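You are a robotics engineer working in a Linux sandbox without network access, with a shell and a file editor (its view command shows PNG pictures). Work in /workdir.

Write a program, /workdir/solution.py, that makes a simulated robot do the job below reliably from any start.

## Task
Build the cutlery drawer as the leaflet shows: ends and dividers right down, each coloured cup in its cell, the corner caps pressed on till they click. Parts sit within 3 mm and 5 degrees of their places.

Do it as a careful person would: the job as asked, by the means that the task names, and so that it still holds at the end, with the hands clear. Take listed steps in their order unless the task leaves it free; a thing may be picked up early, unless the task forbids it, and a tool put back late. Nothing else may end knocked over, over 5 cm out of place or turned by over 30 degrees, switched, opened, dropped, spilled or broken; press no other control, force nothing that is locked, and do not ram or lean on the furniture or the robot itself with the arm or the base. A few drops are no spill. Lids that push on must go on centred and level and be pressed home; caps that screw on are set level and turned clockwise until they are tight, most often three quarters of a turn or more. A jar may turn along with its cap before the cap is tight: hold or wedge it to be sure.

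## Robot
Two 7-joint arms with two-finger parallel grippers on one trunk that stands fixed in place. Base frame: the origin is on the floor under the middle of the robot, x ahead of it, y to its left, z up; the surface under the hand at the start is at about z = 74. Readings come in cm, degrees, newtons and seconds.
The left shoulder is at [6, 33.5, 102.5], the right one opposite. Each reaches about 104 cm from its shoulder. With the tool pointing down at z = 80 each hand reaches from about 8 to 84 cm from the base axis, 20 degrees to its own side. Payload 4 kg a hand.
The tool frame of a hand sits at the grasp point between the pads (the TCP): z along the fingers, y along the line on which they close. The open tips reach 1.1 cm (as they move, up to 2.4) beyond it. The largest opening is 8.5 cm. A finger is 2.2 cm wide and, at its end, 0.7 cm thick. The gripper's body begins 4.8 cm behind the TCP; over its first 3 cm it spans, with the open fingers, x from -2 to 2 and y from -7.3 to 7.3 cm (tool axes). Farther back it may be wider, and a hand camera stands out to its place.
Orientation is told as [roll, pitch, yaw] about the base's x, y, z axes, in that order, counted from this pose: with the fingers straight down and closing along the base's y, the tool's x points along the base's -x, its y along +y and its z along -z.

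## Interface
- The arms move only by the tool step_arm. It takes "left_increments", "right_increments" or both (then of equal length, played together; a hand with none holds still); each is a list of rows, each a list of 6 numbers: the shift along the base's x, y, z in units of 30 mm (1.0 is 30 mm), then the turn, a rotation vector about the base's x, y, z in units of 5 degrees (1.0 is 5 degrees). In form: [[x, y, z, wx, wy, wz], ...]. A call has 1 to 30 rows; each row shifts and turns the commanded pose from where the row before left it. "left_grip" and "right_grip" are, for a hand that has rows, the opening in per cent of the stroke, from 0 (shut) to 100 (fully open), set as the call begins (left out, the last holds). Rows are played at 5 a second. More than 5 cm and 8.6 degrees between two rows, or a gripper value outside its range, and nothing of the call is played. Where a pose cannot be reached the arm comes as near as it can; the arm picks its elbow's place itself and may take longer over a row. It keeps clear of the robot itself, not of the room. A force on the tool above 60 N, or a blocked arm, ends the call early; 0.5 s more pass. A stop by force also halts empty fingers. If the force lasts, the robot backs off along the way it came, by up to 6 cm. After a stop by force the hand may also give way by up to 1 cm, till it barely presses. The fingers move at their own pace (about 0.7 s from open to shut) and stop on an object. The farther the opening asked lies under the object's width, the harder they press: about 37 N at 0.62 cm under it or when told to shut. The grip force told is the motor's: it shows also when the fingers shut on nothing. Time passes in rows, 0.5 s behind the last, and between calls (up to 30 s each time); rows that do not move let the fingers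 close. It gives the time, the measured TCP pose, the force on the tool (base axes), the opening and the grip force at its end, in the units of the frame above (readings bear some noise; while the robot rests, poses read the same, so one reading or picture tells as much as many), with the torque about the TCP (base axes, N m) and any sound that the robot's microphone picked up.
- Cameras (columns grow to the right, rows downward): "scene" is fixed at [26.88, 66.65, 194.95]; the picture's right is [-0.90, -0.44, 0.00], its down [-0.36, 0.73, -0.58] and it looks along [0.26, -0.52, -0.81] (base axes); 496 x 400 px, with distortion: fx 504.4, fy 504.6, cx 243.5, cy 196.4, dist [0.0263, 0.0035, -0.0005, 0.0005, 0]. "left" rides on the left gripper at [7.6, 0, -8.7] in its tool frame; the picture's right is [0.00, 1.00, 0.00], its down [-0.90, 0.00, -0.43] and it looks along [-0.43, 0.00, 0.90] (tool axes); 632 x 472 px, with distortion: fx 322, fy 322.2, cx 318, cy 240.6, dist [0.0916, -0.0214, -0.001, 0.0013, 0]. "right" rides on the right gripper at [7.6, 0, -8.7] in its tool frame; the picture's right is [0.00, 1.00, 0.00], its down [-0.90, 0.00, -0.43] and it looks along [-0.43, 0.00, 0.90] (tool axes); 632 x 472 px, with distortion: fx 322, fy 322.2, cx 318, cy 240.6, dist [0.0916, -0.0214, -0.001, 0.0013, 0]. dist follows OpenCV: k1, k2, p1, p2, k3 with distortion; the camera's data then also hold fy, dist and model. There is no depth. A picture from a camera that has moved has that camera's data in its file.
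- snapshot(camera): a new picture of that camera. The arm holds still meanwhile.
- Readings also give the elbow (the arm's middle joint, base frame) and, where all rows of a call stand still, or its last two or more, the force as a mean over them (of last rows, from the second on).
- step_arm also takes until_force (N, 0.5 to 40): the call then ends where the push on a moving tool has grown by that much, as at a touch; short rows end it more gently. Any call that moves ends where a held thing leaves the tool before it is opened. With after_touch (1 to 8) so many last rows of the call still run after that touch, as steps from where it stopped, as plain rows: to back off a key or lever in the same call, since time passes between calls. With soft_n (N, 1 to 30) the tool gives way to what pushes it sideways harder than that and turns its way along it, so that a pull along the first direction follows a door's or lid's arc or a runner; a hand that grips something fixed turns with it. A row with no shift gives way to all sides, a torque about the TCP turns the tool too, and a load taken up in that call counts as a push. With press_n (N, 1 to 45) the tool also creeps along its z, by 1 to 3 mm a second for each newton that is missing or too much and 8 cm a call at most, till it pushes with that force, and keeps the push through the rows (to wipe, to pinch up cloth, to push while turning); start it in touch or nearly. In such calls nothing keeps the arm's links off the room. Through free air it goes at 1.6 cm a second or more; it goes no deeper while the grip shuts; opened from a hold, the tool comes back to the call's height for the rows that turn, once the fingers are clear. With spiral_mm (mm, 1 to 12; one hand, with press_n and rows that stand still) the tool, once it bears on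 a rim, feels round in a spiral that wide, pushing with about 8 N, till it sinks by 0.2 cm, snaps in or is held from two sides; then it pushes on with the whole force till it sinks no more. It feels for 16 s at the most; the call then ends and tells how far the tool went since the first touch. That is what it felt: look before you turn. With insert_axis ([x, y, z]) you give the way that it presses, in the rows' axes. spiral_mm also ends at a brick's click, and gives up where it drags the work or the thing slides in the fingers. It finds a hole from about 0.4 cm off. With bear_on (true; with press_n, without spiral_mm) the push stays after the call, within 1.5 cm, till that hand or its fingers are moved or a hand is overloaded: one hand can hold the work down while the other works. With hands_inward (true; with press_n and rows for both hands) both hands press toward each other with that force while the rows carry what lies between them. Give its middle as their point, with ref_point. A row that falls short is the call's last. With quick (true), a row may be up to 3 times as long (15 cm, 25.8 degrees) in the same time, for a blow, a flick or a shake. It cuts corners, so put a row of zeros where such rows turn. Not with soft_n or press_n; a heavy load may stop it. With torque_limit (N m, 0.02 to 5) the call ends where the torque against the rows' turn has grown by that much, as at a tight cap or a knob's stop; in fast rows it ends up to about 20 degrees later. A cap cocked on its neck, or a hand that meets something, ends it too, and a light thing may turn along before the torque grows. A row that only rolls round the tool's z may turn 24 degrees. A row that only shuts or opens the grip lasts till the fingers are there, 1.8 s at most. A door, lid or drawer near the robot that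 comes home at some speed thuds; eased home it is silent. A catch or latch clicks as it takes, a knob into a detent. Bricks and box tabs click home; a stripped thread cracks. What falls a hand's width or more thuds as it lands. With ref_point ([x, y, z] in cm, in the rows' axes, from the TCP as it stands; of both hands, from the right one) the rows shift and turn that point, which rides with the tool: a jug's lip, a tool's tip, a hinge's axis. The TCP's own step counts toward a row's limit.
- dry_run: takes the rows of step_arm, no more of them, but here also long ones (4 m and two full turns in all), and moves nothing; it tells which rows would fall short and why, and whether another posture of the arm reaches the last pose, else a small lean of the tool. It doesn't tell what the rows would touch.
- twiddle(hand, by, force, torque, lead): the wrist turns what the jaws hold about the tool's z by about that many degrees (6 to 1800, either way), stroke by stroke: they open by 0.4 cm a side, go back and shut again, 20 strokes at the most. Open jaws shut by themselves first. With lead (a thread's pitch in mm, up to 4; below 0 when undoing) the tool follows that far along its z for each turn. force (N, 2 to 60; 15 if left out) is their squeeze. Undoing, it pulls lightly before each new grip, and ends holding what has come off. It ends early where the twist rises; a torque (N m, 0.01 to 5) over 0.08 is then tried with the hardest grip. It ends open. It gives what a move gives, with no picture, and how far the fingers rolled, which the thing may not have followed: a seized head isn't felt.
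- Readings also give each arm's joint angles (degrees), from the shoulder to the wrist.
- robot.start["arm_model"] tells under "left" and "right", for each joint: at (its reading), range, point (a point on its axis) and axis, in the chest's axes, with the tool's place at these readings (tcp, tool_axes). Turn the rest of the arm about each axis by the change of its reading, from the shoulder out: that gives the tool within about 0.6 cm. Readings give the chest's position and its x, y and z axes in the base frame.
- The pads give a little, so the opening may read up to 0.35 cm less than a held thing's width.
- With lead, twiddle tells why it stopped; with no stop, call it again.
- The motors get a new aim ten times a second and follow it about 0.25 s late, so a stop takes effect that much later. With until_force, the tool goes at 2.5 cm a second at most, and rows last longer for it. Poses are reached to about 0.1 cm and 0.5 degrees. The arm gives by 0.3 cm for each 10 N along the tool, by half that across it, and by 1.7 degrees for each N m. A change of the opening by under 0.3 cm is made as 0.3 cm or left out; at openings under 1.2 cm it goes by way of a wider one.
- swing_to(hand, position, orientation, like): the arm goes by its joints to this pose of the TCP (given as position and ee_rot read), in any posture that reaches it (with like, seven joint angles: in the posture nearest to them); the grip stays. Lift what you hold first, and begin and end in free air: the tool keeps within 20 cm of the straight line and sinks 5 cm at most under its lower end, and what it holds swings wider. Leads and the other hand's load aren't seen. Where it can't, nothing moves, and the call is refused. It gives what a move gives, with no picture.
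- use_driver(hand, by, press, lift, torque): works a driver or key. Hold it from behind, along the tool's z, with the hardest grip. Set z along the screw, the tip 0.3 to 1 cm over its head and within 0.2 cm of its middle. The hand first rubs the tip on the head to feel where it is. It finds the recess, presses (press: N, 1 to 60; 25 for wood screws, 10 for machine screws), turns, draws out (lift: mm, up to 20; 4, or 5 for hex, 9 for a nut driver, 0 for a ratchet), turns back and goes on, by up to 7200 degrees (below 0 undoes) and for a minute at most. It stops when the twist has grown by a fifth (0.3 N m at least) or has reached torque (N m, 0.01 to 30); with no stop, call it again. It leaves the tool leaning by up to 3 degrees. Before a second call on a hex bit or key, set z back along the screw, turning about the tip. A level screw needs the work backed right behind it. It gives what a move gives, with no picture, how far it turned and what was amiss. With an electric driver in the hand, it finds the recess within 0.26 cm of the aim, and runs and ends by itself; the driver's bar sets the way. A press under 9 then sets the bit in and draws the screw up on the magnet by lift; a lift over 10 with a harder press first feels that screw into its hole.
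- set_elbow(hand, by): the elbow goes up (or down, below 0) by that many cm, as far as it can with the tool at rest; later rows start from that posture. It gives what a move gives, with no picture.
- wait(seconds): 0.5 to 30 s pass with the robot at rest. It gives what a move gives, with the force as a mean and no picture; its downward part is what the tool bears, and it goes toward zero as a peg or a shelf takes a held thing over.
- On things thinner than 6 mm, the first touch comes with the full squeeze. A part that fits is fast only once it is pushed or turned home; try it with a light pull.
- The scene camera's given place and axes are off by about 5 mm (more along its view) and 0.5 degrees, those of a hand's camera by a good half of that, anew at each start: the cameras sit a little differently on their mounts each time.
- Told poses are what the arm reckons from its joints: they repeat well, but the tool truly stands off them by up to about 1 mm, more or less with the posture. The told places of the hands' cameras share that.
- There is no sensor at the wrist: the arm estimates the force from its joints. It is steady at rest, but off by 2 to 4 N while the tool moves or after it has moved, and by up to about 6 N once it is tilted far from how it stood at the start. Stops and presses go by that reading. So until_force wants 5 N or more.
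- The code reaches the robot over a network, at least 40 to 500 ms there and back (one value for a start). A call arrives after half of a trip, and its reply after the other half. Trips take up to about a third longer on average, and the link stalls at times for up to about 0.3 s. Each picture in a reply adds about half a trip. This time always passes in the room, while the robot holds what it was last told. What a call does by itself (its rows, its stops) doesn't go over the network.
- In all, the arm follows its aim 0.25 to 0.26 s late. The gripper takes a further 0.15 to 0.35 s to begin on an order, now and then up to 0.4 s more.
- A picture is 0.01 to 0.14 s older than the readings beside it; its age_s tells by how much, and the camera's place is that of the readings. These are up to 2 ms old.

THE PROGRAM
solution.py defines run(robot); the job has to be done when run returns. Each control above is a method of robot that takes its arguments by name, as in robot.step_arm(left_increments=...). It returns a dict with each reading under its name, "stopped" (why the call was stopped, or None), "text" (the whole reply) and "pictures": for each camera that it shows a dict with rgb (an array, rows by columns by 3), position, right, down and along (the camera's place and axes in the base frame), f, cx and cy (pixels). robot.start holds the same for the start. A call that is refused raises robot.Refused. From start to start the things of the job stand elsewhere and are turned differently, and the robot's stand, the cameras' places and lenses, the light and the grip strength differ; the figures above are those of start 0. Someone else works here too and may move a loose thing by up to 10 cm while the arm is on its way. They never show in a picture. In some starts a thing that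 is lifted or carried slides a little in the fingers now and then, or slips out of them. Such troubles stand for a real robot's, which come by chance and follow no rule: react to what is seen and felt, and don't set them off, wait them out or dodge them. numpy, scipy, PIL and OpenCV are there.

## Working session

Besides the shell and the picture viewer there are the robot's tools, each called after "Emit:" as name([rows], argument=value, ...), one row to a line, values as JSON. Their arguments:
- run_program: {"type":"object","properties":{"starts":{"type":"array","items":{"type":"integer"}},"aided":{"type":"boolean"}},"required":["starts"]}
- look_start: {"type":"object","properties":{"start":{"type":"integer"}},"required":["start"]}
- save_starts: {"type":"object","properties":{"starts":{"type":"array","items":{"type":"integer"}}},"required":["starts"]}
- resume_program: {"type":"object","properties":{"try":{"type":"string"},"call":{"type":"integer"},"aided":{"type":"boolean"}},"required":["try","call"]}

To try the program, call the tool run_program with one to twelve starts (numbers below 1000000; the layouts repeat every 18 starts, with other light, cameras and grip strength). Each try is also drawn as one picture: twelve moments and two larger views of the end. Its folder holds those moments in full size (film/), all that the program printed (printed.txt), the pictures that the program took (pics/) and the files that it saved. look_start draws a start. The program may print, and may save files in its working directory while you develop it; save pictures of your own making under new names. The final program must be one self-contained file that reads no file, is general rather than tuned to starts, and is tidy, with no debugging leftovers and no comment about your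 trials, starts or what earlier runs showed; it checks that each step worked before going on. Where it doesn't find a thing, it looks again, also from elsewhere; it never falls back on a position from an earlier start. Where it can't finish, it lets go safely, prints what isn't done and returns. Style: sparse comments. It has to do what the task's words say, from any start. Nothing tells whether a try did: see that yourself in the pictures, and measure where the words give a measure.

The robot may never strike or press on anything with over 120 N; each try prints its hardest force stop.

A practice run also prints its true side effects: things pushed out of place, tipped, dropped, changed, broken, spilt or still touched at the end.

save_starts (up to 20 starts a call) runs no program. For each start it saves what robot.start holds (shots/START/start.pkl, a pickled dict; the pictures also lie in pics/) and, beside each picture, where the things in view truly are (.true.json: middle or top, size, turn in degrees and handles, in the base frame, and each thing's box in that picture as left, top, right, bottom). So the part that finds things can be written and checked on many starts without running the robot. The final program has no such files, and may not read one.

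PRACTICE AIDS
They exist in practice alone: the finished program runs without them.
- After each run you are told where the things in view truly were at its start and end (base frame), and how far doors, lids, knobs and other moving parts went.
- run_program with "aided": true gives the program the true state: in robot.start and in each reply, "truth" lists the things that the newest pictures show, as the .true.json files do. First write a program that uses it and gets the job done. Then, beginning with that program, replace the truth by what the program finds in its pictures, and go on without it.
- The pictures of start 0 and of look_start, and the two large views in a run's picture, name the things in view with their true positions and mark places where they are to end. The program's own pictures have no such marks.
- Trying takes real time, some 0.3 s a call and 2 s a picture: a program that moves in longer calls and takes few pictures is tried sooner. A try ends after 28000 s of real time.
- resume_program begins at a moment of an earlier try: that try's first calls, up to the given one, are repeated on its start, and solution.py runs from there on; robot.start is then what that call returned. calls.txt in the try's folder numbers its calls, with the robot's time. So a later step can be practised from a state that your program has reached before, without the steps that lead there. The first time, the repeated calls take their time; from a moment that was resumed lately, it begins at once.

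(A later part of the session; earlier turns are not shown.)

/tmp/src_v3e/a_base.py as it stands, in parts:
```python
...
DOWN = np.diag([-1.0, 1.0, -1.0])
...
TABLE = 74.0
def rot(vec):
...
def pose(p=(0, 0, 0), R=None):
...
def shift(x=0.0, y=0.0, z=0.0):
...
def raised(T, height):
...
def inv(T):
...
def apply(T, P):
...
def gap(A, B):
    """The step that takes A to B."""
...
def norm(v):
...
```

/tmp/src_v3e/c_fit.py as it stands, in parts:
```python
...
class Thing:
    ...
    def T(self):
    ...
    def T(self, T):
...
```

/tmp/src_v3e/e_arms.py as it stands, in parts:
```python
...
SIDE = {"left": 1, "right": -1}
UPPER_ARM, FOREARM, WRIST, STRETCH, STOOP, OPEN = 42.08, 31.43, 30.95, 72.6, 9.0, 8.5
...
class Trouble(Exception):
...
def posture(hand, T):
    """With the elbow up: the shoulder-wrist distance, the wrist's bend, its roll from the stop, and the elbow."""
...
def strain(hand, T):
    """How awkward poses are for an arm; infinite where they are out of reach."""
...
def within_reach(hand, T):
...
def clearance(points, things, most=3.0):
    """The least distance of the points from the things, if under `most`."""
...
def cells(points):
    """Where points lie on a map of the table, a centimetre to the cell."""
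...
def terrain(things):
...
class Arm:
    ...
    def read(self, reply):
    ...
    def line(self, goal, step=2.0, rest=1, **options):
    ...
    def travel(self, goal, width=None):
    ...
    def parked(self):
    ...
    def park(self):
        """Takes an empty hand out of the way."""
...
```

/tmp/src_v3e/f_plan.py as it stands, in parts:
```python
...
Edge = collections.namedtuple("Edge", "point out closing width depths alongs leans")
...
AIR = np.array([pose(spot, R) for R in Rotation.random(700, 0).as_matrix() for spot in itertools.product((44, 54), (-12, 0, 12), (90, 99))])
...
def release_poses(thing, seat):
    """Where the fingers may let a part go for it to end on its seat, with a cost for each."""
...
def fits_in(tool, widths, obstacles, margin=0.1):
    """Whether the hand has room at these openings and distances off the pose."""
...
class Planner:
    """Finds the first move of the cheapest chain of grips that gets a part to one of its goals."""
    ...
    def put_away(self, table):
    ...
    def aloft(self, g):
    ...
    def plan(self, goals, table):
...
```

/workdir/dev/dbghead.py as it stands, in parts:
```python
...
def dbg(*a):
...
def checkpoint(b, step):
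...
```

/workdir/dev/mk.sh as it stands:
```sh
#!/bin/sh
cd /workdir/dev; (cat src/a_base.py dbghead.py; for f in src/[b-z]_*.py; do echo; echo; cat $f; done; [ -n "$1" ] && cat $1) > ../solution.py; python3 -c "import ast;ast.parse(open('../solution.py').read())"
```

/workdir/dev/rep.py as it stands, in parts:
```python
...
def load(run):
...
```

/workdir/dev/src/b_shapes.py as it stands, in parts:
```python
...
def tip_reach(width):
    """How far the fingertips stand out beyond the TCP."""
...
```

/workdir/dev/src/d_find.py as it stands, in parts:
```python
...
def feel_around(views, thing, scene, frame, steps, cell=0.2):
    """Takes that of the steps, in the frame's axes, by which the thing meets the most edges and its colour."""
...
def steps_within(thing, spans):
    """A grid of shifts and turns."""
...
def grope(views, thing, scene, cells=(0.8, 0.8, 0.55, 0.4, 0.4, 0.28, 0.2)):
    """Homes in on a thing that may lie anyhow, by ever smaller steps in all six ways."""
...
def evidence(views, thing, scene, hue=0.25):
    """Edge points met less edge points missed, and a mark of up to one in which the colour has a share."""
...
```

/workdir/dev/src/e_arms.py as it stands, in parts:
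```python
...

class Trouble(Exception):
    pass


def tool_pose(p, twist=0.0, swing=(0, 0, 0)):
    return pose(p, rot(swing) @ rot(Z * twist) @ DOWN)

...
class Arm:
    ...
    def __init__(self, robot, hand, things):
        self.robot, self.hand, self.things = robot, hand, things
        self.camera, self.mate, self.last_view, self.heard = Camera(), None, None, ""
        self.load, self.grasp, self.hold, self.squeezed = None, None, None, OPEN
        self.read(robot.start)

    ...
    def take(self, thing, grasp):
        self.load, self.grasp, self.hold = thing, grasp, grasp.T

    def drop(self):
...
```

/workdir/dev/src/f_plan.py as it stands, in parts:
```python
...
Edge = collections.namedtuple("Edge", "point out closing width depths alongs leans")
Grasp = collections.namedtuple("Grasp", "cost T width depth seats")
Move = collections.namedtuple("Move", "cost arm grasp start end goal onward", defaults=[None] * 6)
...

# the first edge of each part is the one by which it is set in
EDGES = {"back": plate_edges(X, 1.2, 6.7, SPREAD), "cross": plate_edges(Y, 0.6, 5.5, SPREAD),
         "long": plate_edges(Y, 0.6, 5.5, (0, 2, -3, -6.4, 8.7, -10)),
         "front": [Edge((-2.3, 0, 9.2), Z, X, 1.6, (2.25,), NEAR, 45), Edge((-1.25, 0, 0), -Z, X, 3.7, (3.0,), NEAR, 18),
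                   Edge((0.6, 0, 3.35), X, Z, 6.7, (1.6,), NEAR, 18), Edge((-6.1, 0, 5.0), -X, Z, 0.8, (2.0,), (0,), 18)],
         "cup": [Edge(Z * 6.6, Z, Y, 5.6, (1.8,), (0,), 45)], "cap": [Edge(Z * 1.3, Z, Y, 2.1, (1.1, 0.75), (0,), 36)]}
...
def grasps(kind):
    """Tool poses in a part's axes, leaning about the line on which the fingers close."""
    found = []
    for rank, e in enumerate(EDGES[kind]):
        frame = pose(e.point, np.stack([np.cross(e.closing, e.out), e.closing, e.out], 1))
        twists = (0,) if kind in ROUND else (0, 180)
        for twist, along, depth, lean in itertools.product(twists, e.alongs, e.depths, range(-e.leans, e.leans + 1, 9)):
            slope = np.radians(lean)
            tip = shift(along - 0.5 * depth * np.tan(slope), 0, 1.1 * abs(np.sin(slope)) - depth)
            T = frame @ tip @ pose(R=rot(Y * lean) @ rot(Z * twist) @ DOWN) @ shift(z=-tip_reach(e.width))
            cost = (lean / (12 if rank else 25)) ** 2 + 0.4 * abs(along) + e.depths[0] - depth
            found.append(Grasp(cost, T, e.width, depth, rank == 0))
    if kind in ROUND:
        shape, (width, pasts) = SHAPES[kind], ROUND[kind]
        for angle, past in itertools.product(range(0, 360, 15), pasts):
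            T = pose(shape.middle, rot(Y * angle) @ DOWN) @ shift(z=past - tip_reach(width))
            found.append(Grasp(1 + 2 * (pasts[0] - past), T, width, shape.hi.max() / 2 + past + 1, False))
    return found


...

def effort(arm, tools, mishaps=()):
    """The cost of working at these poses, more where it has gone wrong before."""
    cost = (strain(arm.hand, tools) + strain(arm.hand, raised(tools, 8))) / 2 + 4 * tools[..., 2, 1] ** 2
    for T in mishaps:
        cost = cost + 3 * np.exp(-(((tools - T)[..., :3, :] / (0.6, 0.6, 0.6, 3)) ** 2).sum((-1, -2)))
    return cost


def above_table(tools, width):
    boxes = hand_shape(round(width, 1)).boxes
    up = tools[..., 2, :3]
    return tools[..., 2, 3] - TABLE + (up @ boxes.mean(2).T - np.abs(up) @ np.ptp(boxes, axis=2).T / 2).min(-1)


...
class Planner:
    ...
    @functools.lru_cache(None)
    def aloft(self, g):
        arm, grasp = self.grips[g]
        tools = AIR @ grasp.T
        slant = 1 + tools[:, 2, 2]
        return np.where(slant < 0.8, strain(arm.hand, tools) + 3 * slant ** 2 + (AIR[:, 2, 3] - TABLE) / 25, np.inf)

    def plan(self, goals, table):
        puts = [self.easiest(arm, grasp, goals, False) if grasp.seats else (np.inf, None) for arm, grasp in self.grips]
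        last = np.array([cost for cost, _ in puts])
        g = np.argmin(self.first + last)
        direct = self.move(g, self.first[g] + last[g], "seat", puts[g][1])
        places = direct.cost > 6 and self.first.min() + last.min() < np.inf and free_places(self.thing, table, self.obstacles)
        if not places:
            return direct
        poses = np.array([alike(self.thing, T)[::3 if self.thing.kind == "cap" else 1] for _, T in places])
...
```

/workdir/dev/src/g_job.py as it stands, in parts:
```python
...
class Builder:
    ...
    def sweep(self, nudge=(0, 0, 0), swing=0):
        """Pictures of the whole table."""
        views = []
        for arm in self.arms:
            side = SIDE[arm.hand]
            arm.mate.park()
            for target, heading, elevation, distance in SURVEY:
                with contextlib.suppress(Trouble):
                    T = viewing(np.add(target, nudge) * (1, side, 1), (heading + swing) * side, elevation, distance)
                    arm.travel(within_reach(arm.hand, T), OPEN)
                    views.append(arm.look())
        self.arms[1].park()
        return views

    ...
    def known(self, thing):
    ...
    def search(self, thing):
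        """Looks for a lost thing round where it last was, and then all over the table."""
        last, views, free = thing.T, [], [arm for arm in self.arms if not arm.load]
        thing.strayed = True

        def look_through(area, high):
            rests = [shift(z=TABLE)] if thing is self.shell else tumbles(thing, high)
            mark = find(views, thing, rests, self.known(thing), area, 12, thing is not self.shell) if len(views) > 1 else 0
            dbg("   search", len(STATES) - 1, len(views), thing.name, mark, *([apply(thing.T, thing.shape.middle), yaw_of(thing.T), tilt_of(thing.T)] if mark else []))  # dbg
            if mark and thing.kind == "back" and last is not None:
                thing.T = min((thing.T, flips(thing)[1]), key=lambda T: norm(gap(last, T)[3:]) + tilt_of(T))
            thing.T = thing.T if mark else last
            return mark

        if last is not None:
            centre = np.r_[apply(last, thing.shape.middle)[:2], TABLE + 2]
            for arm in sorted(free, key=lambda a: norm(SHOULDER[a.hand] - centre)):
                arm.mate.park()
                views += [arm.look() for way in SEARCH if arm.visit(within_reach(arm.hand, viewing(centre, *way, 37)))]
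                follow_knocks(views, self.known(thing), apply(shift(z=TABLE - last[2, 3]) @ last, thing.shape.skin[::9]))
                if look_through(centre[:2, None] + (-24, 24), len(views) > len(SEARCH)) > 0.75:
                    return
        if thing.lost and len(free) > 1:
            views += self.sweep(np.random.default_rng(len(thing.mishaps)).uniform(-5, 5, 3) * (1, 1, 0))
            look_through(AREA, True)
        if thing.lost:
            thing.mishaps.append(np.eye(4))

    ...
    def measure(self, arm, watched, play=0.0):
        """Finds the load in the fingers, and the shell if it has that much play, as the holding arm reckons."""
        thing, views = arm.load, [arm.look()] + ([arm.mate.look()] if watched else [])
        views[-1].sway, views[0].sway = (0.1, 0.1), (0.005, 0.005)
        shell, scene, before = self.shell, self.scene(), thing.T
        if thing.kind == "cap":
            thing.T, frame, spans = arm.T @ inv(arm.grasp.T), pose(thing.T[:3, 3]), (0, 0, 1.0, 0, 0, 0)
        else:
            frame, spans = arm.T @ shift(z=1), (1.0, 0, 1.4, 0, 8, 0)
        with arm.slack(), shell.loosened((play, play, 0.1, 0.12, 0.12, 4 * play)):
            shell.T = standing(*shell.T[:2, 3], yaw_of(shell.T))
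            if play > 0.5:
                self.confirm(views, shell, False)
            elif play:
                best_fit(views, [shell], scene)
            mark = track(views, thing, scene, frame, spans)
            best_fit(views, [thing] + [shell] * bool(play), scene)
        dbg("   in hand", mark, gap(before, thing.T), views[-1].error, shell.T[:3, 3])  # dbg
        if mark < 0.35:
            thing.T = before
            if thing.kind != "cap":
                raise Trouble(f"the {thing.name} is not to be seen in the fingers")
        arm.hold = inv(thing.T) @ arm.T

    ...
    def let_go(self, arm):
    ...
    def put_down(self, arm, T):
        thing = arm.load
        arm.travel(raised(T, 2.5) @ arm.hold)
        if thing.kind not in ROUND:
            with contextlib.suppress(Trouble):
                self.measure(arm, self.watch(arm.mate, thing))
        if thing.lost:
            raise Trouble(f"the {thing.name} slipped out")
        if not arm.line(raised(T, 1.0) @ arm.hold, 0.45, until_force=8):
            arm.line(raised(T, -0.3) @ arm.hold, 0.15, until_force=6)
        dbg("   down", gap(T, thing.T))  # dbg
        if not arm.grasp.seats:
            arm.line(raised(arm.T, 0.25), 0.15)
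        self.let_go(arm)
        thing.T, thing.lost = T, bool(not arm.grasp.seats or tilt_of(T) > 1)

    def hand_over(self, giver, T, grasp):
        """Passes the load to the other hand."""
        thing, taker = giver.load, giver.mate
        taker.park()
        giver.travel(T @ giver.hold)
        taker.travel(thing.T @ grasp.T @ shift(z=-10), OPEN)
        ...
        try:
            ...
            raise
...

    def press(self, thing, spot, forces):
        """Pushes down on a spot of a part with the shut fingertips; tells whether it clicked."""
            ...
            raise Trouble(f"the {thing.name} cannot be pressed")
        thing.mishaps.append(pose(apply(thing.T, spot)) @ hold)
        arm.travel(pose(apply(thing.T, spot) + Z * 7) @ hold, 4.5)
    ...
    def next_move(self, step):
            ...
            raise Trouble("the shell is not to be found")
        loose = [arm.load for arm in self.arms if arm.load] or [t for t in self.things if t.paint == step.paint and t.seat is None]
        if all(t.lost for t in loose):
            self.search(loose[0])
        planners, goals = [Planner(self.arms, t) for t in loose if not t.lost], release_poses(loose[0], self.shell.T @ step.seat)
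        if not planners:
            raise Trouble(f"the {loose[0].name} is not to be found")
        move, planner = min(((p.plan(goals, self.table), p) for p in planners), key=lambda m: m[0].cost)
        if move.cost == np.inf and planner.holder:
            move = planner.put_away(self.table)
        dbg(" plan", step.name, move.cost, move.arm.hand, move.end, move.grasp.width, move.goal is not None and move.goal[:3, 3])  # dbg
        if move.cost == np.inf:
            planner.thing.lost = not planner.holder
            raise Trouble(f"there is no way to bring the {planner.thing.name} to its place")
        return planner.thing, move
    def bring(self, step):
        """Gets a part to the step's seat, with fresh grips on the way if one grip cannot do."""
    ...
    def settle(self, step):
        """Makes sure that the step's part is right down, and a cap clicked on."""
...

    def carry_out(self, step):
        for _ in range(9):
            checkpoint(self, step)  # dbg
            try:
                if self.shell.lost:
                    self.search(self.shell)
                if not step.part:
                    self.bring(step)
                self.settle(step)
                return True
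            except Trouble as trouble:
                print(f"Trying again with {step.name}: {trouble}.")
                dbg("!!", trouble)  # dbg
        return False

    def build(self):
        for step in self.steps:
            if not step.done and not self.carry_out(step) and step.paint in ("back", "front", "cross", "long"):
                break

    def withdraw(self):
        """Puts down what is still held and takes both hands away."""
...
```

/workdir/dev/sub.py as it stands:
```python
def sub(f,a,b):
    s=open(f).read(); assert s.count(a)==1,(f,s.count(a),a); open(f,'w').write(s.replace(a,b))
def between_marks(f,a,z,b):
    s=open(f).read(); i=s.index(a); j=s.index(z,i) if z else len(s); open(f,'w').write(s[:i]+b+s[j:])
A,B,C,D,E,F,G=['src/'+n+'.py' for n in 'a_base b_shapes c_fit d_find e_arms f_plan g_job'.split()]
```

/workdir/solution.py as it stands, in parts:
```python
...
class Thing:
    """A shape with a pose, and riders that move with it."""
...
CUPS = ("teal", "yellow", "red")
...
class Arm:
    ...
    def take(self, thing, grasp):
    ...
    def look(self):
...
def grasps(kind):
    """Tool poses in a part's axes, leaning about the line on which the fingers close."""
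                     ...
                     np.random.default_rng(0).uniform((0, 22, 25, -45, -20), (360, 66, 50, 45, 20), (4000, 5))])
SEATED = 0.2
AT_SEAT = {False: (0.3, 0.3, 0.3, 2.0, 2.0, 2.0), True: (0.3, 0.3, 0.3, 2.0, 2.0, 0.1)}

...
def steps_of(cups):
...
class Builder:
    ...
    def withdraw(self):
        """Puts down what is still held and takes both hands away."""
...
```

```bash
cd /workdir/dev; cat > ed5.py <<'EOF'
exec(open('sub.py').read())
# planner
sub(F,'''Grasp = collections.namedtuple("Grasp", "cost T width depth seats")''','''Grasp = collections.namedtuple("Grasp", "cost T width depth seats swings", defaults=[False, False])''')
sub(F,'''# the first edge of each part is the one by which it is set in
''','''HANDLE = Edge((-6.1, 0, 5.0), -X, Z, 0.8, (2.0,), (0,), 18)
# the first edge of each part is the one by which it is set in
''')
sub(F,'''Edge((-6.1, 0, 5.0), -X, Z, 0.8, (2.0,), (0,), 18)],''','''HANDLE],''')
sub(F,'''e.width, depth, rank == 0))''','''e.width, depth, rank == 0, e is HANDLE))''')
sub(F,''' / 2 + past + 1, False))''',''' / 2 + past + 1))''')
between_marks(F,'def effort(','def above_table','''def misgiving(tools, mishaps):
    """The cost of trying again near where it has gone wrong before."""
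    return sum(3 * np.exp(-(((tools - T)[..., :3, :] / (0.6, 0.6, 0.6, 3)) ** 2).sum((-1, -2))) for T in mishaps)


def effort(arm, tools, mishaps):
    """The cost of working at these poses."""
    return (strain(arm.hand, tools) + strain(arm.hand, raised(tools, 8))) / 2 + 4 * tools[..., 2, 1] ** 2 + misgiving(tools, mishaps)


''')
between_marks(F,'''    def aloft(self, g):''','    def plan(','''    def aloft(self, g):
        """What it costs to hold the part with that grip at each of the poses in the air."""
        arm, grasp = self.grips[g]
        tools = AIR @ grasp.T
        slant, bend = 1 + tools[:, 2, 2], posture(arm.hand, tools)[1]
        costs = strain(arm.hand, tools) + 3 * slant ** 2 + np.maximum(0, bend / 7 - 12) ** 2 + (AIR[:, 2, 3] - TABLE) / 25
        steady = (slant < 0.8) & (np.abs(tools[:, 2, 1]) < (0.2 if grasp.swings else 1))
        return np.where(steady, costs + misgiving(tools, self.thing.mishaps), np.inf)

''')
# arm
sub(E,'''        self.load, self.grasp, self.hold, self.squeezed = None, None, None, OPEN
''','''        self.load, self.grasp, self.hold, self.squeezed, self.fumbles = None, None, None, OPEN, 0
''')
sub(E,'''        self.load, self.grasp, self.hold = thing, grasp, grasp.T
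''','''        self.load, self.grasp, self.hold, self.fumbles = thing, grasp, grasp.T, 0
''')
sub(E,'''class Trouble(Exception):
    pass
''','''class Trouble(Exception):
    pass


FAULTS = (Trouble, ValueError, IndexError, cv2.error)
''')
# job
sub(G,'''        if last is not None:
            centre = np.r_[''','''        for arm in self.arms:
            if arm.load:
                with contextlib.suppress(Trouble):
                    arm.travel(within_reach(arm.hand, pose((48, 38 * SIDE[arm.hand], arm.T[2, 3] + 3), arm.T[:3, :3])))
        if last is not None:
            centre = np.r_[''')
sub(G,'''        dbg("   in hand", mark,''','''        if mark < 0.5 and thing.kind != "cap":
            thing.T = before
            feel_around(views, thing, scene, frame, steps_within(thing, (0.6, 0, 0, 60, 0, 0)))
            grope(views, thing, scene)
            mark = evidence(views, thing, scene)[1] * (clearance(apply(frame, [Z * 0]), [thing]) < 1)
            dbg("   groped", mark)  # dbg
        dbg("   in hand", mark,''')
sub(G,'''        arm.travel(raised(T, 2.5) @ arm.hold)
''','''        arm.travel(raised(T, 2.5 + arm.fumbles) @ arm.hold)
''')
sub(G,'''    def hand_over(self''','''    def set_aside(self, arm):
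        """Frees a hand of its load: at a clear place, or else right where it is."""
        thing = arm.load
        move = Planner(self.arms, thing).put_away(self.table)
        if move.cost < np.inf and arm.fumbles < 5:
            self.put_down(arm, move.goal)
        else:
            arm.line(within_reach(arm.hand, raised(arm.T, TABLE - arm.T[2, 3])), 0.3, until_force=7)
            self.let_go(arm)
        thing.lost = True

    def hand_over(self''')
between_marks(G,'''    def press(self, thing, spot, forces):''','''        thing.mishaps.append(pose(apply(thing.T, spot)) @ hold)''','''    def fingertips(self, thing, points):
        """The arm, and its pose about a point, with which the shut fingertips best reach these points of a thing."""
        options = []
        for arm, twist, lean, heading in itertools.product(self.arms, range(0, 360, 90), (0, 12, 18, 24, 32), range(-45, 46, 15)):
            R = rot(Z * heading) @ rot(Y * -lean) @ rot(Z * twist) @ DOWN
            hold = pose(R=R) @ shift(*-np.r_[np.clip(-R[2, :2] / 0.15, -1, 1) * (0.95, 0.6), tip_reach(0)])
            cost = max(effort(arm, pose(point) @ hold, thing.mishaps) for point in points)
            options.append((cost - 4 * R[2, 1] ** 2 + lean / 10 + 0.3 * arm.parked(), arm, hold))
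        for cost, arm, hold in sorted(options, key=lambda o: o[0]):
            if cost < np.inf and all(fits_in(pose(point) @ hold, ((0, 0), (0, 3)), self.known(thing), 0.2) for point in points):
                return arm, hold
        raise Trouble(f"the fingertips cannot get at the {thing.name}")

    def rake(self, thing):
        """Draws a part that the fingers cannot get round away from what it lies against."""
        points = apply(thing.T, thing.shape.skin)
        crowd = cv2.GaussianBlur(terrain(self.known(thing)) - TABLE, (0, 0), 2) + cv2.GaussianBlur(3.0 - 3 * self.table, (0, 0), 6)
        way = min((rot(Z * heading) @ X * 3.5 for heading in range(0, 360, 15)),
                  key=lambda way: crowd[cells(points + way / 2)].sum() + crowd[cells(points + way)].sum())
        plumb = apply(thing.T, thing.shape.middle) + np.arange(0, 10, 0.1)[:, None] * Z
        inside = apply(inv(thing.T), plumb)
        spot = plumb[((inside > thing.shape.lo) & (inside < thing.shape.hi)).all(1)][-1]
        thing.mishaps.append(pose(spot))
        arm, hold = self.fingertips(thing, [spot, spot + way])
        arm.travel(pose(spot + Z * 5) @ hold, 0)
        thing.lost = True
        arm.line(pose(spot - Z * 2) @ hold, 0.2, until_force=6)
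        dbg("   rake", spot, way, gap(pose(spot) @ hold, arm.T), arm.force)  # dbg
        arm.line(pose(way) @ arm.T, 0.25, press_n=7, insert_axis=[0, 0, -1])
        dbg("   raked", gap(pose(spot) @ hold, arm.T), arm.force)  # dbg
        arm.line(raised(arm.T, 7), 0.8)

    def press(self, thing, spot, forces):
        """Pushes down on a spot of a part with the shut fingertips; tells whether it clicked."""
        arm, hold = self.fingertips(thing, [apply(thing.T, spot)])
''')
between_marks(G,'''        loose = [arm.load for arm in self.arms if arm.load] or''','''        if all(t.lost''','''        loose = [t for t in self.things if t.paint == step.paint and t.seat is None]
        strays = [t for t in loose if t.strayed and not t.lost and len(t.mishaps) < 5]
        loose, seat = [arm.load for arm in self.arms if arm.load] or strays or loose, self.shell.T @ step.seat
''')
sub(G,'''release_poses(loose[0], self.shell.T @ step.seat)''','''release_poses(loose[0], seat)''')
sub(G,'''        move, planner = min(((p.plan(goals, self.table), p) for p in planners), key=lambda m: m[0].cost)
''','''        move, planner = min(((p.plan(goals, self.table), p) for p in planners),
                            key=lambda m: m[0].cost + norm(gap(m[1].thing.T, seat)[:2]) / 15 * (step.paint == "cap"))
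''')
sub(G,'''            planner.thing.lost = not planner.holder
''','''            if planner.thing.strayed and not planner.holder:
                self.rake(planner.thing)
            planner.thing.lost = not planner.holder
''')
between_marks(G,'''    def carry_out(self, step):''','    def build(','''    def carry_out(self, step):
        for _ in range(12):
            checkpoint(self, step)  # dbg
            try:
                if self.shell.lost:
                    self.search(self.shell)
                for arm in self.arms:
                    if arm.load and (arm.fumbles > 2 or arm.load.paint != step.paint):
                        self.set_aside(arm)
                if not step.part:
                    self.bring(step)
                self.settle(step)
                return True
            except FAULTS as trouble:
                print(f"Trying again with {step.name}: {trouble}.")
                dbg("!!", trouble if isinstance(trouble, Trouble) else __import__("traceback").format_exc())  # dbg
                for arm in self.arms:
                    arm.fumbles += 1
        return False

''')
between_marks(G,'''        for arm in self.arms:
            with contextlib.suppress(Trouble):
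                if arm.load:
                    move = Planner''','''        for arm in self.arms:
            with contextlib.suppress(Trouble):
                arm.park()''','''        for arm in self.arms * 6:
            with contextlib.suppress(*FAULTS):
                if arm.load:
                    arm.fumbles += 1
                    self.set_aside(arm)
''')
sub(G,'''    except Trouble as trouble:
        print(f"Not done: {trouble}.")''','''    except FAULTS as trouble:
        print(f"Not done: {trouble}.")
        dbg("!!", __import__("traceback").format_exc())  # dbg''')
EOF
python3 ed5.py && ./mk.sh && sed -n 505,520p ../runs/038_start0/log.txt | cut -c1-140; grep -n "^==" ../runs/038_start0/log.txt | sed -n 10,24p; grep -n "search\|!!\| plan" ../runs/038_start3/log.txt | cut -c1-140 | head -12
```

```text
   seen 120 long divider [ 56.77 -13.47  74.  ] -98.64 0.95
   round [-0.01 -0.08  0.01 -0.05  0.32 -0.44]
   gripped 0.61 0.6
    injected 8 14
    dropped at [ 63.79 -11.75  83.61]
!! the long divider slipped out
== 17 a long divider clock 1014.0 cpu 305
   search 126 6 long divider 0.66 [ 74.8  -10.8   77.57] 89.81 165.84
   search 131 11 long divider 0.9 [ 58.01 -12.71  77.05] -90.56 51.54
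 plan a long divider inf left seat 0.6 [ 67.82 -10.81  74.83]
!! there is no way to bring the long divider to its place
== 18 a long divider clock 1113.4 cpu 357
   search 137 6 long divider 0.88 [ 57.97 -12.7   77.01] -90.5 49.77
 plan a long divider inf left seat 0.6 [ 67.82 -10.81  74.83]
!! there is no way to bring the long divider to its place
== 19 a long divider clock 1190.5 cpu 384
377:== 9 the front clock 278.8 cpu 70
398:== 10 a cross divider clock 351.7 cpu 81
408:== 11 a cross divider clock 378.9 cpu 83
429:== 12 a cross divider clock 484.9 cpu 113
438:== 13 a cross divider clock 513.3 cpu 115
469:== 14 a long divider clock 818.4 cpu 251
479:== 15 a long divider clock 851.7 cpu 255
502:== 16 a long divider clock 984.7 cpu 303
511:== 17 a long divider clock 1014.0 cpu 305
516:== 18 a long divider clock 1113.4 cpu 357
520:== 19 a long divider clock 1190.5 cpu 384
524:== 20 a long divider clock 1257.2 cpu 408
528:== 21 a long divider clock 1322.1 cpu 432
532:== 22 a long divider clock 1386.1 cpu 457
536:== 23 a long divider clock 1451.3 cpu 484
20: plan the back 0.68 right seat 1.2 [66.06  6.31 74.77]
27:!! the back slipped out
29:   search 16 5 back 0.95 [ 58.08 -35.62  77.32] -90.07 0.02
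30: plan the back 2.78 right seat 1.2 [66.06  6.31 74.77]
50: plan the front 1.4 right seat 1.6 [ 58.62 -30.05  74.84]
57:!! the front slipped out
59:   search 37 5 front 0.87 [ 60.58 -18.2   77.92] -168.94 90.21
60: plan the front 14.58 right air 0.8 [44. 12. 90.]
66:!! the front is not to be seen in the fingers
68: plan the front 14.53 right air 0.8 [44. 12. 90.]
70:!! the front is not to be seen in the fingers
72: plan the front 14.53 right air 0.8 [44. 12. 90.]
```

```bash
cd /workdir/dev; cat > ed5.py <<'EOF'
exec(open('sub.py').read())
sub(G,'''            if planner.thing.strayed and not planner.holder:
                self.rake(planner.thing)
''','''            if planner.thing.strayed and not planner.holder:
                with contextlib.suppress(Trouble):
                    self.rake(planner.thing)
''')
sub(G,'''        thing.lost = True
        arm.line(pose(spot - Z * 2)''','''        arm.line(pose(spot - Z * 2)''')
sub(G,'for _ in range(12):\n            checkpoint','for _ in range(TRIES):\n            checkpoint')
sub(G,'SEATED = 0.2\n','SEATED, TRIES = 0.2, 12\n')
EOF
python3 ed5.py; cat > res.py <<'EOF'
# usage: res.py body.py RUN:VIEWINDEX ...  -> builds ../solution.py that resumes at those snapshots; prints the call numbers
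import sys,pickle,base64,os,glob,numpy as np
body=sys.argv[1]; blobs=[]
for arg in sys.argv[2:]:
    run,i=arg.split(':'); i=int(i)
    ST,MK=pickle.load(open(f'../runs/{run}/state.pkl','rb'))
    calls=[l.split() for l in open(f'../runs/{run}/calls.txt')]
    call=[c for c in calls if c[-1]=='snapshot'][i]
    cams={}
    for s in ST[:i+40]:
        if s['hand'] not in cams or s is ST[i] or s['hand']!=ST[i]['hand']: cams[s['hand']]=(s['error'],s['tone'])
    mark=[m for m in MK if m['clock']<=float(call[1])][-1]
    blobs.append(dict(s=ST[i],cams=cams,spots=mark['spots'],step=mark['step'],clock=float(call[1]))); print(run,'call',call,'step',mark['step'])
blob=base64.b64encode(pickle.dumps(blobs)).decode()
open('tail_res.py','w').write(f'''

def restore(robot):
    import base64
    d=min(pickle.loads(base64.b64decode("{blob}")),key=lambda d:abs(d['clock']-robot.start['clock']))
    b=Builder(robot); s=d['s']
    for f in s['things']:
        t=Thing(f['name'],f['kind'],f['T'],paint=f['paint']); t.lost=bool(f['lost']); t.seat=f['seat']; b.things.append(t)
        if f['rider']: b.things[0].riders.append(t)
    b.shell=b.things[0]; b.table=d['spots']; b.steps=steps_of(CUPS); b.at=d['step']
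    for a in b.arms:
        a.camera.error,a.camera.table_tone=d['cams'][a.hand]
        a.look()
        if a.hand==s['hand'] and s['load'] is not None:
            t=b.things[s['load']]; g=min(grasps(t.kind),key=lambda g:norm(gap(g.T,s['hold'])/(1,1,1,10,10,10))); a.take(t,g); a.hold=s['hold']; a.squeezed=a.width
    for st in b.steps[:b.at]:
        c=[t for t in b.shell.riders if t.paint==st.paint]
        if c: st.part=min(c,key=lambda t:norm(t.seat[:3,3]-st.seat[:3,3])); st.done=st.clicked=True; st.seat=st.part.seat
    return b
'''+open(body).read())
os.system('./mk.sh tail_res.py')
EOF
cat > b_one.py <<'EOF'

def run(robot):
    global TRIES
    TRIES = 5
    b = restore(robot)
    print(b.carry_out(b.steps[b.at])); b.withdraw()
EOF
python3 res.py b_one.py 038_start0:131 038_start3:37 038_start2:76 038_start0:16
```

```text
038_start0 call ['754', '1113.5', 's', 'snapshot'] step 5
038_start3 call ['125', '291.0', 's', 'snapshot'] step 1
038_start2 call ['235', '573.6', 's', 'snapshot'] step 2
038_start0 call ['63', '137.2', 's', 'snapshot'] step 0
```

Emit:
resume_program(try="038_start0", call=63)

```text
start 0: the program ran to its end; ended at 632 s after 1189 calls; force stops 0; side effects: none; picture: runs/039_start0/film.png
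truly, at the start (base frame, cm): drawer shell middle [71.0, -11.0, 78.1], turned -90.0 degrees; drawer back middle [77.4, -36.9, 77.3], turned -92.0 degrees; cutlery drawer front middle [67.7, 18.5, 78.6], turned -112.0 degrees; cross divider middle [66.4, -46.3, 77.2], turned -25.0 degrees; long divider middle [49.7, -13.0, 77.2], turned -100.0 degrees; cross divider middle [64.5, -50.4, 77.2], turned -25.0 degrees; long divider middle [54.1, -13.8, 77.2], turned -100.0 degrees; drawer cup middle [64.6, 35.3, 77.3], turned -90.0 degrees; drawer cup middle [82.0, 32.2, 77.3], turned -98.0 degrees; drawer cup middle [54.4, 32.4, 77.3], turned -111.0 degrees; corner cap middle [47.8, 15.5, 74.6], turned 176.0 degrees; corner cap middle [50.1, 10.3, 74.6], turned 159.0 degrees; corner cap middle [57.3, -35.9, 74.6], turned 12.0 degrees; corner cap middle [45.1, -41.8, 74.6], turned 98.0 degrees; long stand middle [51.9, -13.4, 75.0], turned -100.0 degrees; short stand middle [65.5, -48.4, 75.0], turned -25.0 degrees
truly, at the end (base frame, cm): drawer shell middle [71.0, -10.9, 78.1], turned -91.0 degrees; drawer back middle [70.8, -29.6, 78.1], turned 89.0 degrees; cutlery drawer front middle [67.7, 18.5, 78.6], turned -112.0 degrees; cross divider middle [66.4, -46.3, 77.2], turned -25.0 degrees; long divider middle [49.7, -13.0, 77.2], turned -100.0 degrees; cross divider middle [64.5, -50.4, 77.2], turned -25.0 degrees; long divider middle [54.1, -13.8, 77.2], turned -100.0 degrees; drawer cup middle [64.6, 35.3, 77.3], turned -90.0 degrees; drawer cup middle [82.0, 32.2, 77.3], turned -98.0 degrees; drawer cup middle [54.4, 32.4, 77.3], turned -111.0 degrees; corner cap middle [47.8, 15.5, 74.6], turned 176.0 degrees; corner cap middle [50.1, 10.3, 74.6], turned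 159.0 degrees; corner cap middle [57.3, -35.9, 74.6], turned 12.0 degrees; corner cap middle [45.1, -41.8, 74.6], turned 98.0 degrees
Trying again with the back: the left hand has no free way.
Trying again with the back: the right hand has no free way.
Trying again with the back: the right hand has no free way.
True
```

Emit:
resume_program(try="038_start3", call=125)

```text
start 3: the program ran to its end; ended at 623 s after 177 calls; force stops 0; side effects: cd lock on the floor; picture: runs/040_start3/film.png
truly, at the start (base frame, cm): drawer shell middle [62.3, -11.9, 78.1], turned 78.0 degrees; drawer back middle [58.0, -35.5, 77.3], turned -90.0 degrees; cutlery drawer front middle [60.9, 21.9, 78.6], turned -85.0 degrees; cross divider middle [61.7, -44.2, 77.2], turned 33.0 degrees; long divider middle [37.8, -9.7, 77.2], turned -89.0 degrees; cross divider middle [64.1, -47.9, 77.2], turned 33.0 degrees; long divider middle [42.3, -9.6, 77.2], turned -89.0 degrees; drawer cup middle [60.1, 31.8, 77.3], turned -93.0 degrees; drawer cup middle [82.7, 31.7, 77.3], turned 141.0 degrees; drawer cup middle [45.0, 38.1, 77.3], turned 21.0 degrees; corner cap middle [36.6, 25.9, 74.6], turned -119.0 degrees; corner cap middle [59.1, 13.8, 74.6], turned 84.0 degrees; corner cap middle [50.4, -43.9, 74.6], turned 48.0 degrees; corner cap middle [35.7, -34.4, 74.6], turned -23.0 degrees; short stand middle [62.9, -46.0, 75.0], turned 33.0 degrees; long stand middle [40.1, -9.7, 75.0], turned -89.0 degrees
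truly, at the end (base frame, cm): drawer shell middle [62.4, -11.9, 78.1], turned 78.0 degrees; drawer back middle [66.2, 6.4, 78.1], turned -102.0 degrees; cutlery drawer front middle [47.9, -1.5, 77.5], turned 2.0 degrees; cross divider middle [61.7, -44.2, 77.2], turned 33.0 degrees; long divider middle [36.7, -10.0, 77.2], turned -88.0 degrees; cross divider middle [64.1, -47.9, 77.2], turned 33.0 degrees; long divider middle [41.0, -10.2, 77.2], turned -88.0 degrees; drawer cup middle [60.1, 31.8, 77.3], turned -93.0 degrees; drawer cup middle [82.7, 31.7, 77.3], turned 141.0 degrees; drawer cup middle [45.0, 38.1, 77.3], turned 21.0 degrees; corner cap middle [50.4, -43.9, 74.6], turned 48.0 degrees; corner cap middle [35.7, -34.4, 74.6], turned -23.0 degrees
Trying again with the front: the grip on the front failed.
Trying again with the front: the grip on the front failed.
Trying again with the front: the grip on the front failed.
Trying again with the front: the right hand has no free way.
Trying again with the front: the right hand has no free way.
False
```

Emit:
resume_program(try="038_start2", call=235)

```text
start 2: the program ran to its end; ended at 773 s after 72 calls; force stops 0; side effects: none; picture: runs/041_start2/film.png
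truly, at the start (base frame, cm): drawer shell middle [60.2, -8.2, 78.1], turned -106.0 degrees; drawer back middle [65.4, -35.1, 77.3], turned -81.0 degrees; cutlery drawer front middle [53.8, 21.1, 78.6], turned -82.0 degrees; cross divider middle [62.2, -45.1, 77.2], turned 8.0 degrees; long divider middle [34.9, -12.0, 77.2], turned -91.0 degrees; cross divider middle [62.8, -49.5, 77.2], turned 8.0 degrees; long divider middle [39.4, -12.1, 77.2], turned -91.0 degrees; drawer cup middle [54.8, 37.7, 77.3], turned -61.0 degrees; drawer cup middle [80.6, 21.3, 77.3], turned 152.0 degrees; drawer cup middle [39.3, 36.7, 77.3], turned 90.0 degrees; corner cap middle [37.3, 20.9, 74.6], turned 54.0 degrees; corner cap middle [35.5, 12.2, 74.6], turned -118.0 degrees; corner cap middle [50.2, -40.2, 74.6], turned -77.0 degrees; corner cap middle [38.8, -51.3, 74.6], turned -78.0 degrees; long stand middle [37.2, -12.0, 75.0], turned -91.0 degrees; short stand middle [62.5, -47.3, 75.0], turned 8.0 degrees
truly, at the end (base frame, cm): drawer shell middle [60.1, -8.2, 78.1], turned -105.0 degrees; drawer back middle [55.2, -26.1, 78.1], turned 75.0 degrees; cutlery drawer front middle [65.7, 12.5, 79.4], turned -105.0 degrees; cross divider middle [62.2, -45.1, 77.2], turned 8.0 degrees; long divider middle [34.9, -12.0, 77.2], turned -91.0 degrees; cross divider middle [57.0, -19.6, 77.6], turned 165.0 degrees; long divider middle [39.4, -12.1, 77.2], turned -91.0 degrees; drawer cup middle [54.8, 37.7, 77.3], turned -61.0 degrees; drawer cup middle [80.6, 21.3, 77.3], turned 152.0 degrees; drawer cup middle [39.3, 36.7, 77.3], turned 90.0 degrees; corner cap middle [37.3, 20.9, 74.6], turned 54.0 degrees; corner cap middle [35.5, 12.2, 74.6], turned -118.0 degrees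; corner cap middle [50.2, -40.2, 74.6], turned -77.0 degrees; corner cap middle [38.8, -51.3, 74.6], turned -78.0 degrees
True
```

Emit:
resume_program(try="038_start0", call=754)

```text
start 0: the program ran to its end; ended at 1306 s after 168 calls; force stops 0; side effects: none; picture: runs/042_start0/film.png
truly, at the start (base frame, cm): drawer shell middle [71.0, -11.0, 78.1], turned -90.0 degrees; drawer back middle [77.4, -36.9, 77.3], turned -92.0 degrees; cutlery drawer front middle [67.7, 18.5, 78.6], turned -112.0 degrees; cross divider middle [66.4, -46.3, 77.2], turned -25.0 degrees; long divider middle [49.7, -13.0, 77.2], turned -100.0 degrees; cross divider middle [64.5, -50.4, 77.2], turned -25.0 degrees; long divider middle [54.1, -13.8, 77.2], turned -100.0 degrees; drawer cup middle [64.6, 35.3, 77.3], turned -90.0 degrees; drawer cup middle [82.0, 32.2, 77.3], turned -98.0 degrees; drawer cup middle [54.4, 32.4, 77.3], turned -111.0 degrees; corner cap middle [47.8, 15.5, 74.6], turned 176.0 degrees; corner cap middle [50.1, 10.3, 74.6], turned 159.0 degrees; corner cap middle [57.3, -35.9, 74.6], turned 12.0 degrees; corner cap middle [45.1, -41.8, 74.6], turned 98.0 degrees; long stand middle [51.9, -13.4, 75.0], turned -100.0 degrees; short stand middle [65.5, -48.4, 75.0], turned -25.0 degrees
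truly, at the end (base frame, cm): drawer shell middle [71.8, -10.5, 78.1], turned -89.0 degrees; drawer back middle [76.6, -41.5, 74.6], turned -169.0 degrees; cutlery drawer front middle [67.7, 18.5, 78.6], turned -112.0 degrees; cross divider middle [66.6, -46.2, 77.2], turned -25.0 degrees; long divider middle [49.5, -11.6, 77.2], turned -100.0 degrees; cross divider middle [64.5, -50.2, 77.2], turned -25.0 degrees; long divider middle [68.5, -10.6, 77.6], turned -89.0 degrees; drawer cup middle [64.6, 35.3, 77.3], turned -90.0 degrees; drawer cup middle [82.0, 32.2, 77.3], turned -98.0 degrees; drawer cup middle [54.4, 32.4, 77.3], turned -111.0 degrees; corner cap middle [47.8, 15.5, 74.6], turned 176.0 degrees; corner cap middle [50.1, 10.3, 74.6], turned 159.0 degrees; corner cap middle [57.3, -35.9, 74.6], turned 12.0 degrees; corner cap middle [45.1, -41.8, 74.6], turned 98.0 degrees
Trying again with a long divider: there is no way to bring the long divider to its place.
Trying again with a long divider: the long divider slipped out.
True
```

```bash
cd /workdir/dev; for r in 039 040 042; do echo "#### $r"; grep -v "^   at\|in hand\|   seen" ../runs/${r}_*/log.txt | uniq | cut -c1-170 | awk '{k=$0; gsub(/[-0-9. ]/,"",k); if (k==p) {c++} else {if(c)print "      x"c; c=0; print}; p=k}' | head -70; done
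```

```text
#### 039
== 0 the back clock 137.2 cpu 1
   search 6 5 back 0.94 [ 76.55 -41.29  74.59] 30.49 90.01
 plan the back 23.9 right air 6.7 [ 44. -12.  90.]
   round [ 0.    0.03  0.06  0.02 -0.01  0.21]
   gripped 6.69 6.7
    cannot follow left 0 10 0
      x8
    unwound left [-58.1  21.1  -3.   89.    1.3  69.9   9.9]
    cannot follow left 0 0 1
      x9
    unwound left [-58.1  21.1  -3.   89.    1.3  69.9   9.9]
    cannot follow left 0 0 1
      x9
    unwound left [-58.1  21.1  -3.   89.    1.3  69.9   9.9]
    cannot follow left 0 0 1
      x9
    unwound left [-58.1  21.1  -3.   89.    1.3  69.9   9.9]
!! the left hand has no free way
== 1 the back clock 240.5 cpu 27
 plan the back 22.68 right air 6.7 [ 54. -12.  90.]
    elbow off left 254.8 [ 43.39  21.21 117.92] [ 11.43  19.19 141.7 ] [  19.4   69.4  -97.2  127.1  -60.5 -105.6 -175.4] [38.59 -9.18 96.77]
   round [ 0.14  0.    0.04 -0.28  0.23  0.01]
   gripped 1.22 1.2
 plan the back 9.02 left table 1.2 [52. 20. 74.]
    elbow off left 292.1 [ 46.29  44.29 106.91] [ 31.88  23.21 134.05] [ -13.9   84.8 -100.5   88.9  -94.7 -100.3  174.1] [54.01 14.4  82.33]
    cannot follow right 0 0 0
      x11
   down [ 0.04  0.05 -0.01  0.04 -0.03 -0.07]
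 plan the back 2.69 right seat 1.2 [ 70.8  -29.51  74.8 ]
    cannot follow left 4 0 0
      x5
    elbow off left 317.8 [ 46.71  40.39 110.4 ] [ 27.4   24.75 137.66] [  -8.2   79.9 -116.1   78.7  -95.9 -117.7  175.6] [54.03 13.95 94.49]
    cannot follow left 0 0 0
      x8
    short ['left hand out of reach, approached as far as the arm can: row 1 (row 1: joint 6, 7 at its end (1 is at the shoulder); short by 2.1 cm and 0.0 degrees)'] [-8.2
    elbow off left 321.4 [ 46.29  40.3  112.41] [ 26.75  24.99 138.1 ] [  -8.3   77.1 -115.3   76.9  -98.2 -117.5  175.8] [53.89 13.94 96.39]
    travel miss left [ 0.17 -0.02  4.1   0.   -0.   -0.5 ] 4.2 (array(59.62), np.float64(77.14906339217767), np.float64(132.40068926917115))
    cannot follow left 0 0 0
      x8
    short ['left hand out of reach, approached as far as the arm can: row 1 (row 1: joint 6, 7 at its end (1 is at the shoulder); short by 2.1 cm and 0.0 degrees)'] [-8.3
    elbow off left 324.7 [ 46.01  40.3  113.28] [ 26.08  25.17 138.53] [  -8.3   75.9 -115.7   76.8  -98.8 -117.7  175.1] [53.73 13.83 97.5 ]
    travel miss left [ 0.19  0.08  4.89  0.2   0.61 -0.5 ] 4.9 (array(60.46), np.float64(80.18210877003288), np.float64(132.95715123453925))
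    cannot follow left 0 0 0
      x8
    short ['left hand out of reach, approached as far as the arm can: row 1 (row 1: joint 6, 7 at its end (1 is at the shoulder); short by 0.9 cm and 0.0 degrees)'] [-8.3
    elbow off left 328.0 [ 45.51  40.1  115.2 ] [ 25.35  25.4  138.98] [  -8.1   73.2 -115.2   74.8 -100.8 -118.   175.2] [53.48 13.79 99.58]
    travel miss left [ 0.22  0.03  3.92 -0.04  0.09 -0.5 ] 4.8 (array(60.59), np.float64(80.9264874658477), np.float64(133.67791367319626))
    cannot follow left 0 0 0
      x10
    short ['left hand out of reach, approached as far as the arm can: row 1 (row 1: joint 6, 7 at its end (1 is at the shoulder); short by 1.1 cm and 0.0 degrees)'] [-8.3
    elbow off left 331.6 [ 44.89  40.21 117.  ] [ 24.43  25.74 139.52] [  -8.4   70.6 -114.7   74.  -102.7 -117.7  175. ] [ 53.18  13.79 101.39]
    travel miss left [ 0.26 -0.02  4.19  0.28  0.65 -0.5 ] 5.0 (array(61.5), np.float64(84.18790544354515), np.float64(134.37313912492004))
    cannot follow left 0 0 0
      x10
    short ['left hand out of reach, approached as far as the arm can: row 1 (row 1: joint 6, 7 at its end (1 is at the shoulder); short by 2.1 cm and 0.0 degrees)'] [-8.4
    elbow off left 335.4 [ 44.2   39.9  118.81] [ 23.84  25.87 139.84] [  -8.1   68.  -114.    72.  -104.7 -117.9  175.2] [ 52.82  13.64 103.25]
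    travel miss left [ 0.25  0.16  4.14 -0.    0.   -0.5 ] 4.8 (array(61.92), np.float64(85.98580869159855), np.float64(134.99874608759703))
    cannot follow right 0 0 0
      x9
    cannot follow left 0 0 0
      x12
    short ['left hand out of reach, approached as far as the arm can: row 1 (row 1: joint 6, 7 at its end (1 is at the shoulder); short by 2.1 cm and 0.0 degrees)'] [-8.2
    elbow off left 341.1 [ 43.51  39.9  120.4 ] [ 22.91  26.19 140.33] [  -8.3   65.6 -113.6   71.  -106.4 -117.8  175.1] [ 52.4   13.65 105.09]
    travel miss left [ 0.31  0.    4.16  0.27  0.66 -0.61] 4.9 (array(62.79), np.float64(89.0927194345645), np.float64(135.8071932909382))
    cannot follow left 0 0 0
      x12
    short ['left hand out of reach, approached as far as the arm can: row 1 (row 1: joint 6, 7 at its end (1 is at the shoulder); short by 2.1 cm and 0.0 degrees)'] [-8.3
    elbow off left 345.2 [ 42.61  39.9  122.09] [ 22.04  26.46 140.76] [  -8.4   63.  -113.    69.8 -108.  -117.6  175.2] [ 52.    13.56 106.91]
    travel miss left [ 0.22  0.13  4.18  0.22  0.75 -0.41] 4.8 (array(63.25), np.float64(91.00987043663744), np.float64(136.60471675029729))
    cannot follow left 0 0 0
#### 040
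== 0 the front clock 291.0 cpu 1
   search 6 5 front 0.85 [ 60.58 -18.2   77.9 ] 168.85 90.38
 plan the front 15.26 right air 0.8 [ 44. -12.  90.]
   round [ 0.03 -0.08  0.04 -0.02 -0.01  0.22]
   gripped 0.84 0.8
   groped 0.45
   round [-0.13 -0.25  0.13 -0.41  0.33  0.16]
   gripped 0.91 1.6
!! the grip on the front failed
== 1 the front clock 405.3 cpu 74
 plan the front 15.85 right air 0.8 [44.  0. 90.]
   groped 0.91
   round [-0.03 -0.24  0.35 -0.31 -0.14 -0.05]
   gripped 0.84 1.6
!! the grip on the front failed
== 2 the front clock 435.6 cpu 76
 plan the front 19.28 right air 0.8 [44. 12. 99.]
   groped 0.88
   round [ 0.03  0.04  0.01  0.05 -0.01 -0.02]
    left 460.8 stopped in row 2 (left hand): the held thing left the tool; the commanded pose is now the measured one  [-0.2  0.3  0.2] 0.8
   gripped 0.8 1.6
!! the grip on the front failed
== 3 the front clock 465.1 cpu 78
    right 475.7 stopped in row 16 (right hand): force  [-0.8  2.8 -3.3] 0.88
    right 477.2 None thud [ 0.1  1.9 -0.2] 1.68
   search 20 6 front 0.97 [40.92 18.79 77.25] 12.34 90.03
 plan the front 13.51 left air 0.8 [44.  0. 90.]
   round [-0.04 -0.06  0.01  0.24 -0.02  0.15]
   gripped 0.88 0.8
    cannot follow right 0 10 0
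      x5
    unwound right [-58.6  21.3  -3.4  88.7   1.3  70.2  10. ]
    cannot follow right 0 10 0
      x5
    unwound right [-58.5  21.3  -3.3  88.7   1.3  70.2   9.9]
    cannot follow right 0 10 0
      x5
    unwound right [-58.5  21.3  -3.3  88.7   1.3  70.2   9.9]
    cannot follow right 0 10 0
      x5
    unwound right [-58.5  21.3  -3.3  88.7   1.3  70.2   9.9]
!! the right hand has no free way
== 4 the front clock 582.5 cpu 157
 plan the front 13.47 left air 0.8 [54.  0. 90.]
    cannot follow right 0 0 1
      x8
    unwound right [-58.5  21.4  -3.3  88.7   1.3  70.2   9.9]
    cannot follow right 0 0 1
      x8
    unwound right [-58.5  21.4  -3.3  88.7   1.3  70.2   9.9]
    cannot follow right 0 0 1
      x8
    unwound right [-58.5  21.4  -3.3  88.7   1.3  70.2   9.9]
    cannot follow right 0 0 1
      x8
    unwound right [-58.5  21.4  -3.3  88.7   1.3  70.2   9.9]
!! the right hand has no free way
    left 614.1 stopped in row 30 (left hand): force  [-0.2  0.7 -3.6] 0.88
#### 042
== 0 a long divider clock 1052.8 cpu 2
 plan a long divider inf left seat 0.6 [ 67.82 -10.81  74.83]
!! there is no way to bring the long divider to its place
== 1 a long divider clock 1052.8 cpu 2
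    cannot follow right 0 0 0
      x27
   search 5 4 long divider 0.95 [ 54.26 -13.72  77.17] -99.74 0.52
 plan a long divider 0.0 right seat 0.6 [ 67.82 -10.81  74.83]
   round [0.   0.02 0.01 0.03 0.04 0.19]
   gripped 0.61 0.6
    right 1142.1 stopped in row 5 (right hand): the held thing left the tool; the commanded pose is now the measured one  [0.2 1.8 0. ] 0.0
    dropped at [ 55.16 -13.32  83.31]
!! the long divider slipped out
== 2 a long divider clock 1142.1 cpu 45
    cannot follow right 0 0 0
      x13
    elbow off right 1158.9 [  9.69  -4.49 133.19] [ 14.53 -28.43 143.39] [  85.1   42.2   98.8   98.7  132.8  -72.5 -161.8] [ 49.33 -13.3  103.  ]
    cannot follow right 0 0 0
      x13
    elbow off right 1167.0 [  7.6   -3.69 132.57] [ 18.74 -18.24 139.59] [ 88.9  43.4  74.7  84.  158.6 -73.  -63.6] [ 46.14  -4.05 100.39]
   search 11 4 long divider 0.97 [ 54.01 -13.62  77.1 ] -99.75 8.4
 plan a long divider 0.47 right seat 0.6 [ 67.82 -10.81  74.83]
    cannot follow right 0 0 0
      x27
    unwound right [-57.9  21.3  -2.6  88.8   1.   70.1  10.1]
   round [ 0.02 -0.02  0.04  0.16  0.28  0.11]
   gripped 0.61 0.6
   inspect long divider 0.98 0.0 0.07 [ 0.05 -0.03 -0.07 -0.2  -0.68  0.05]
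```

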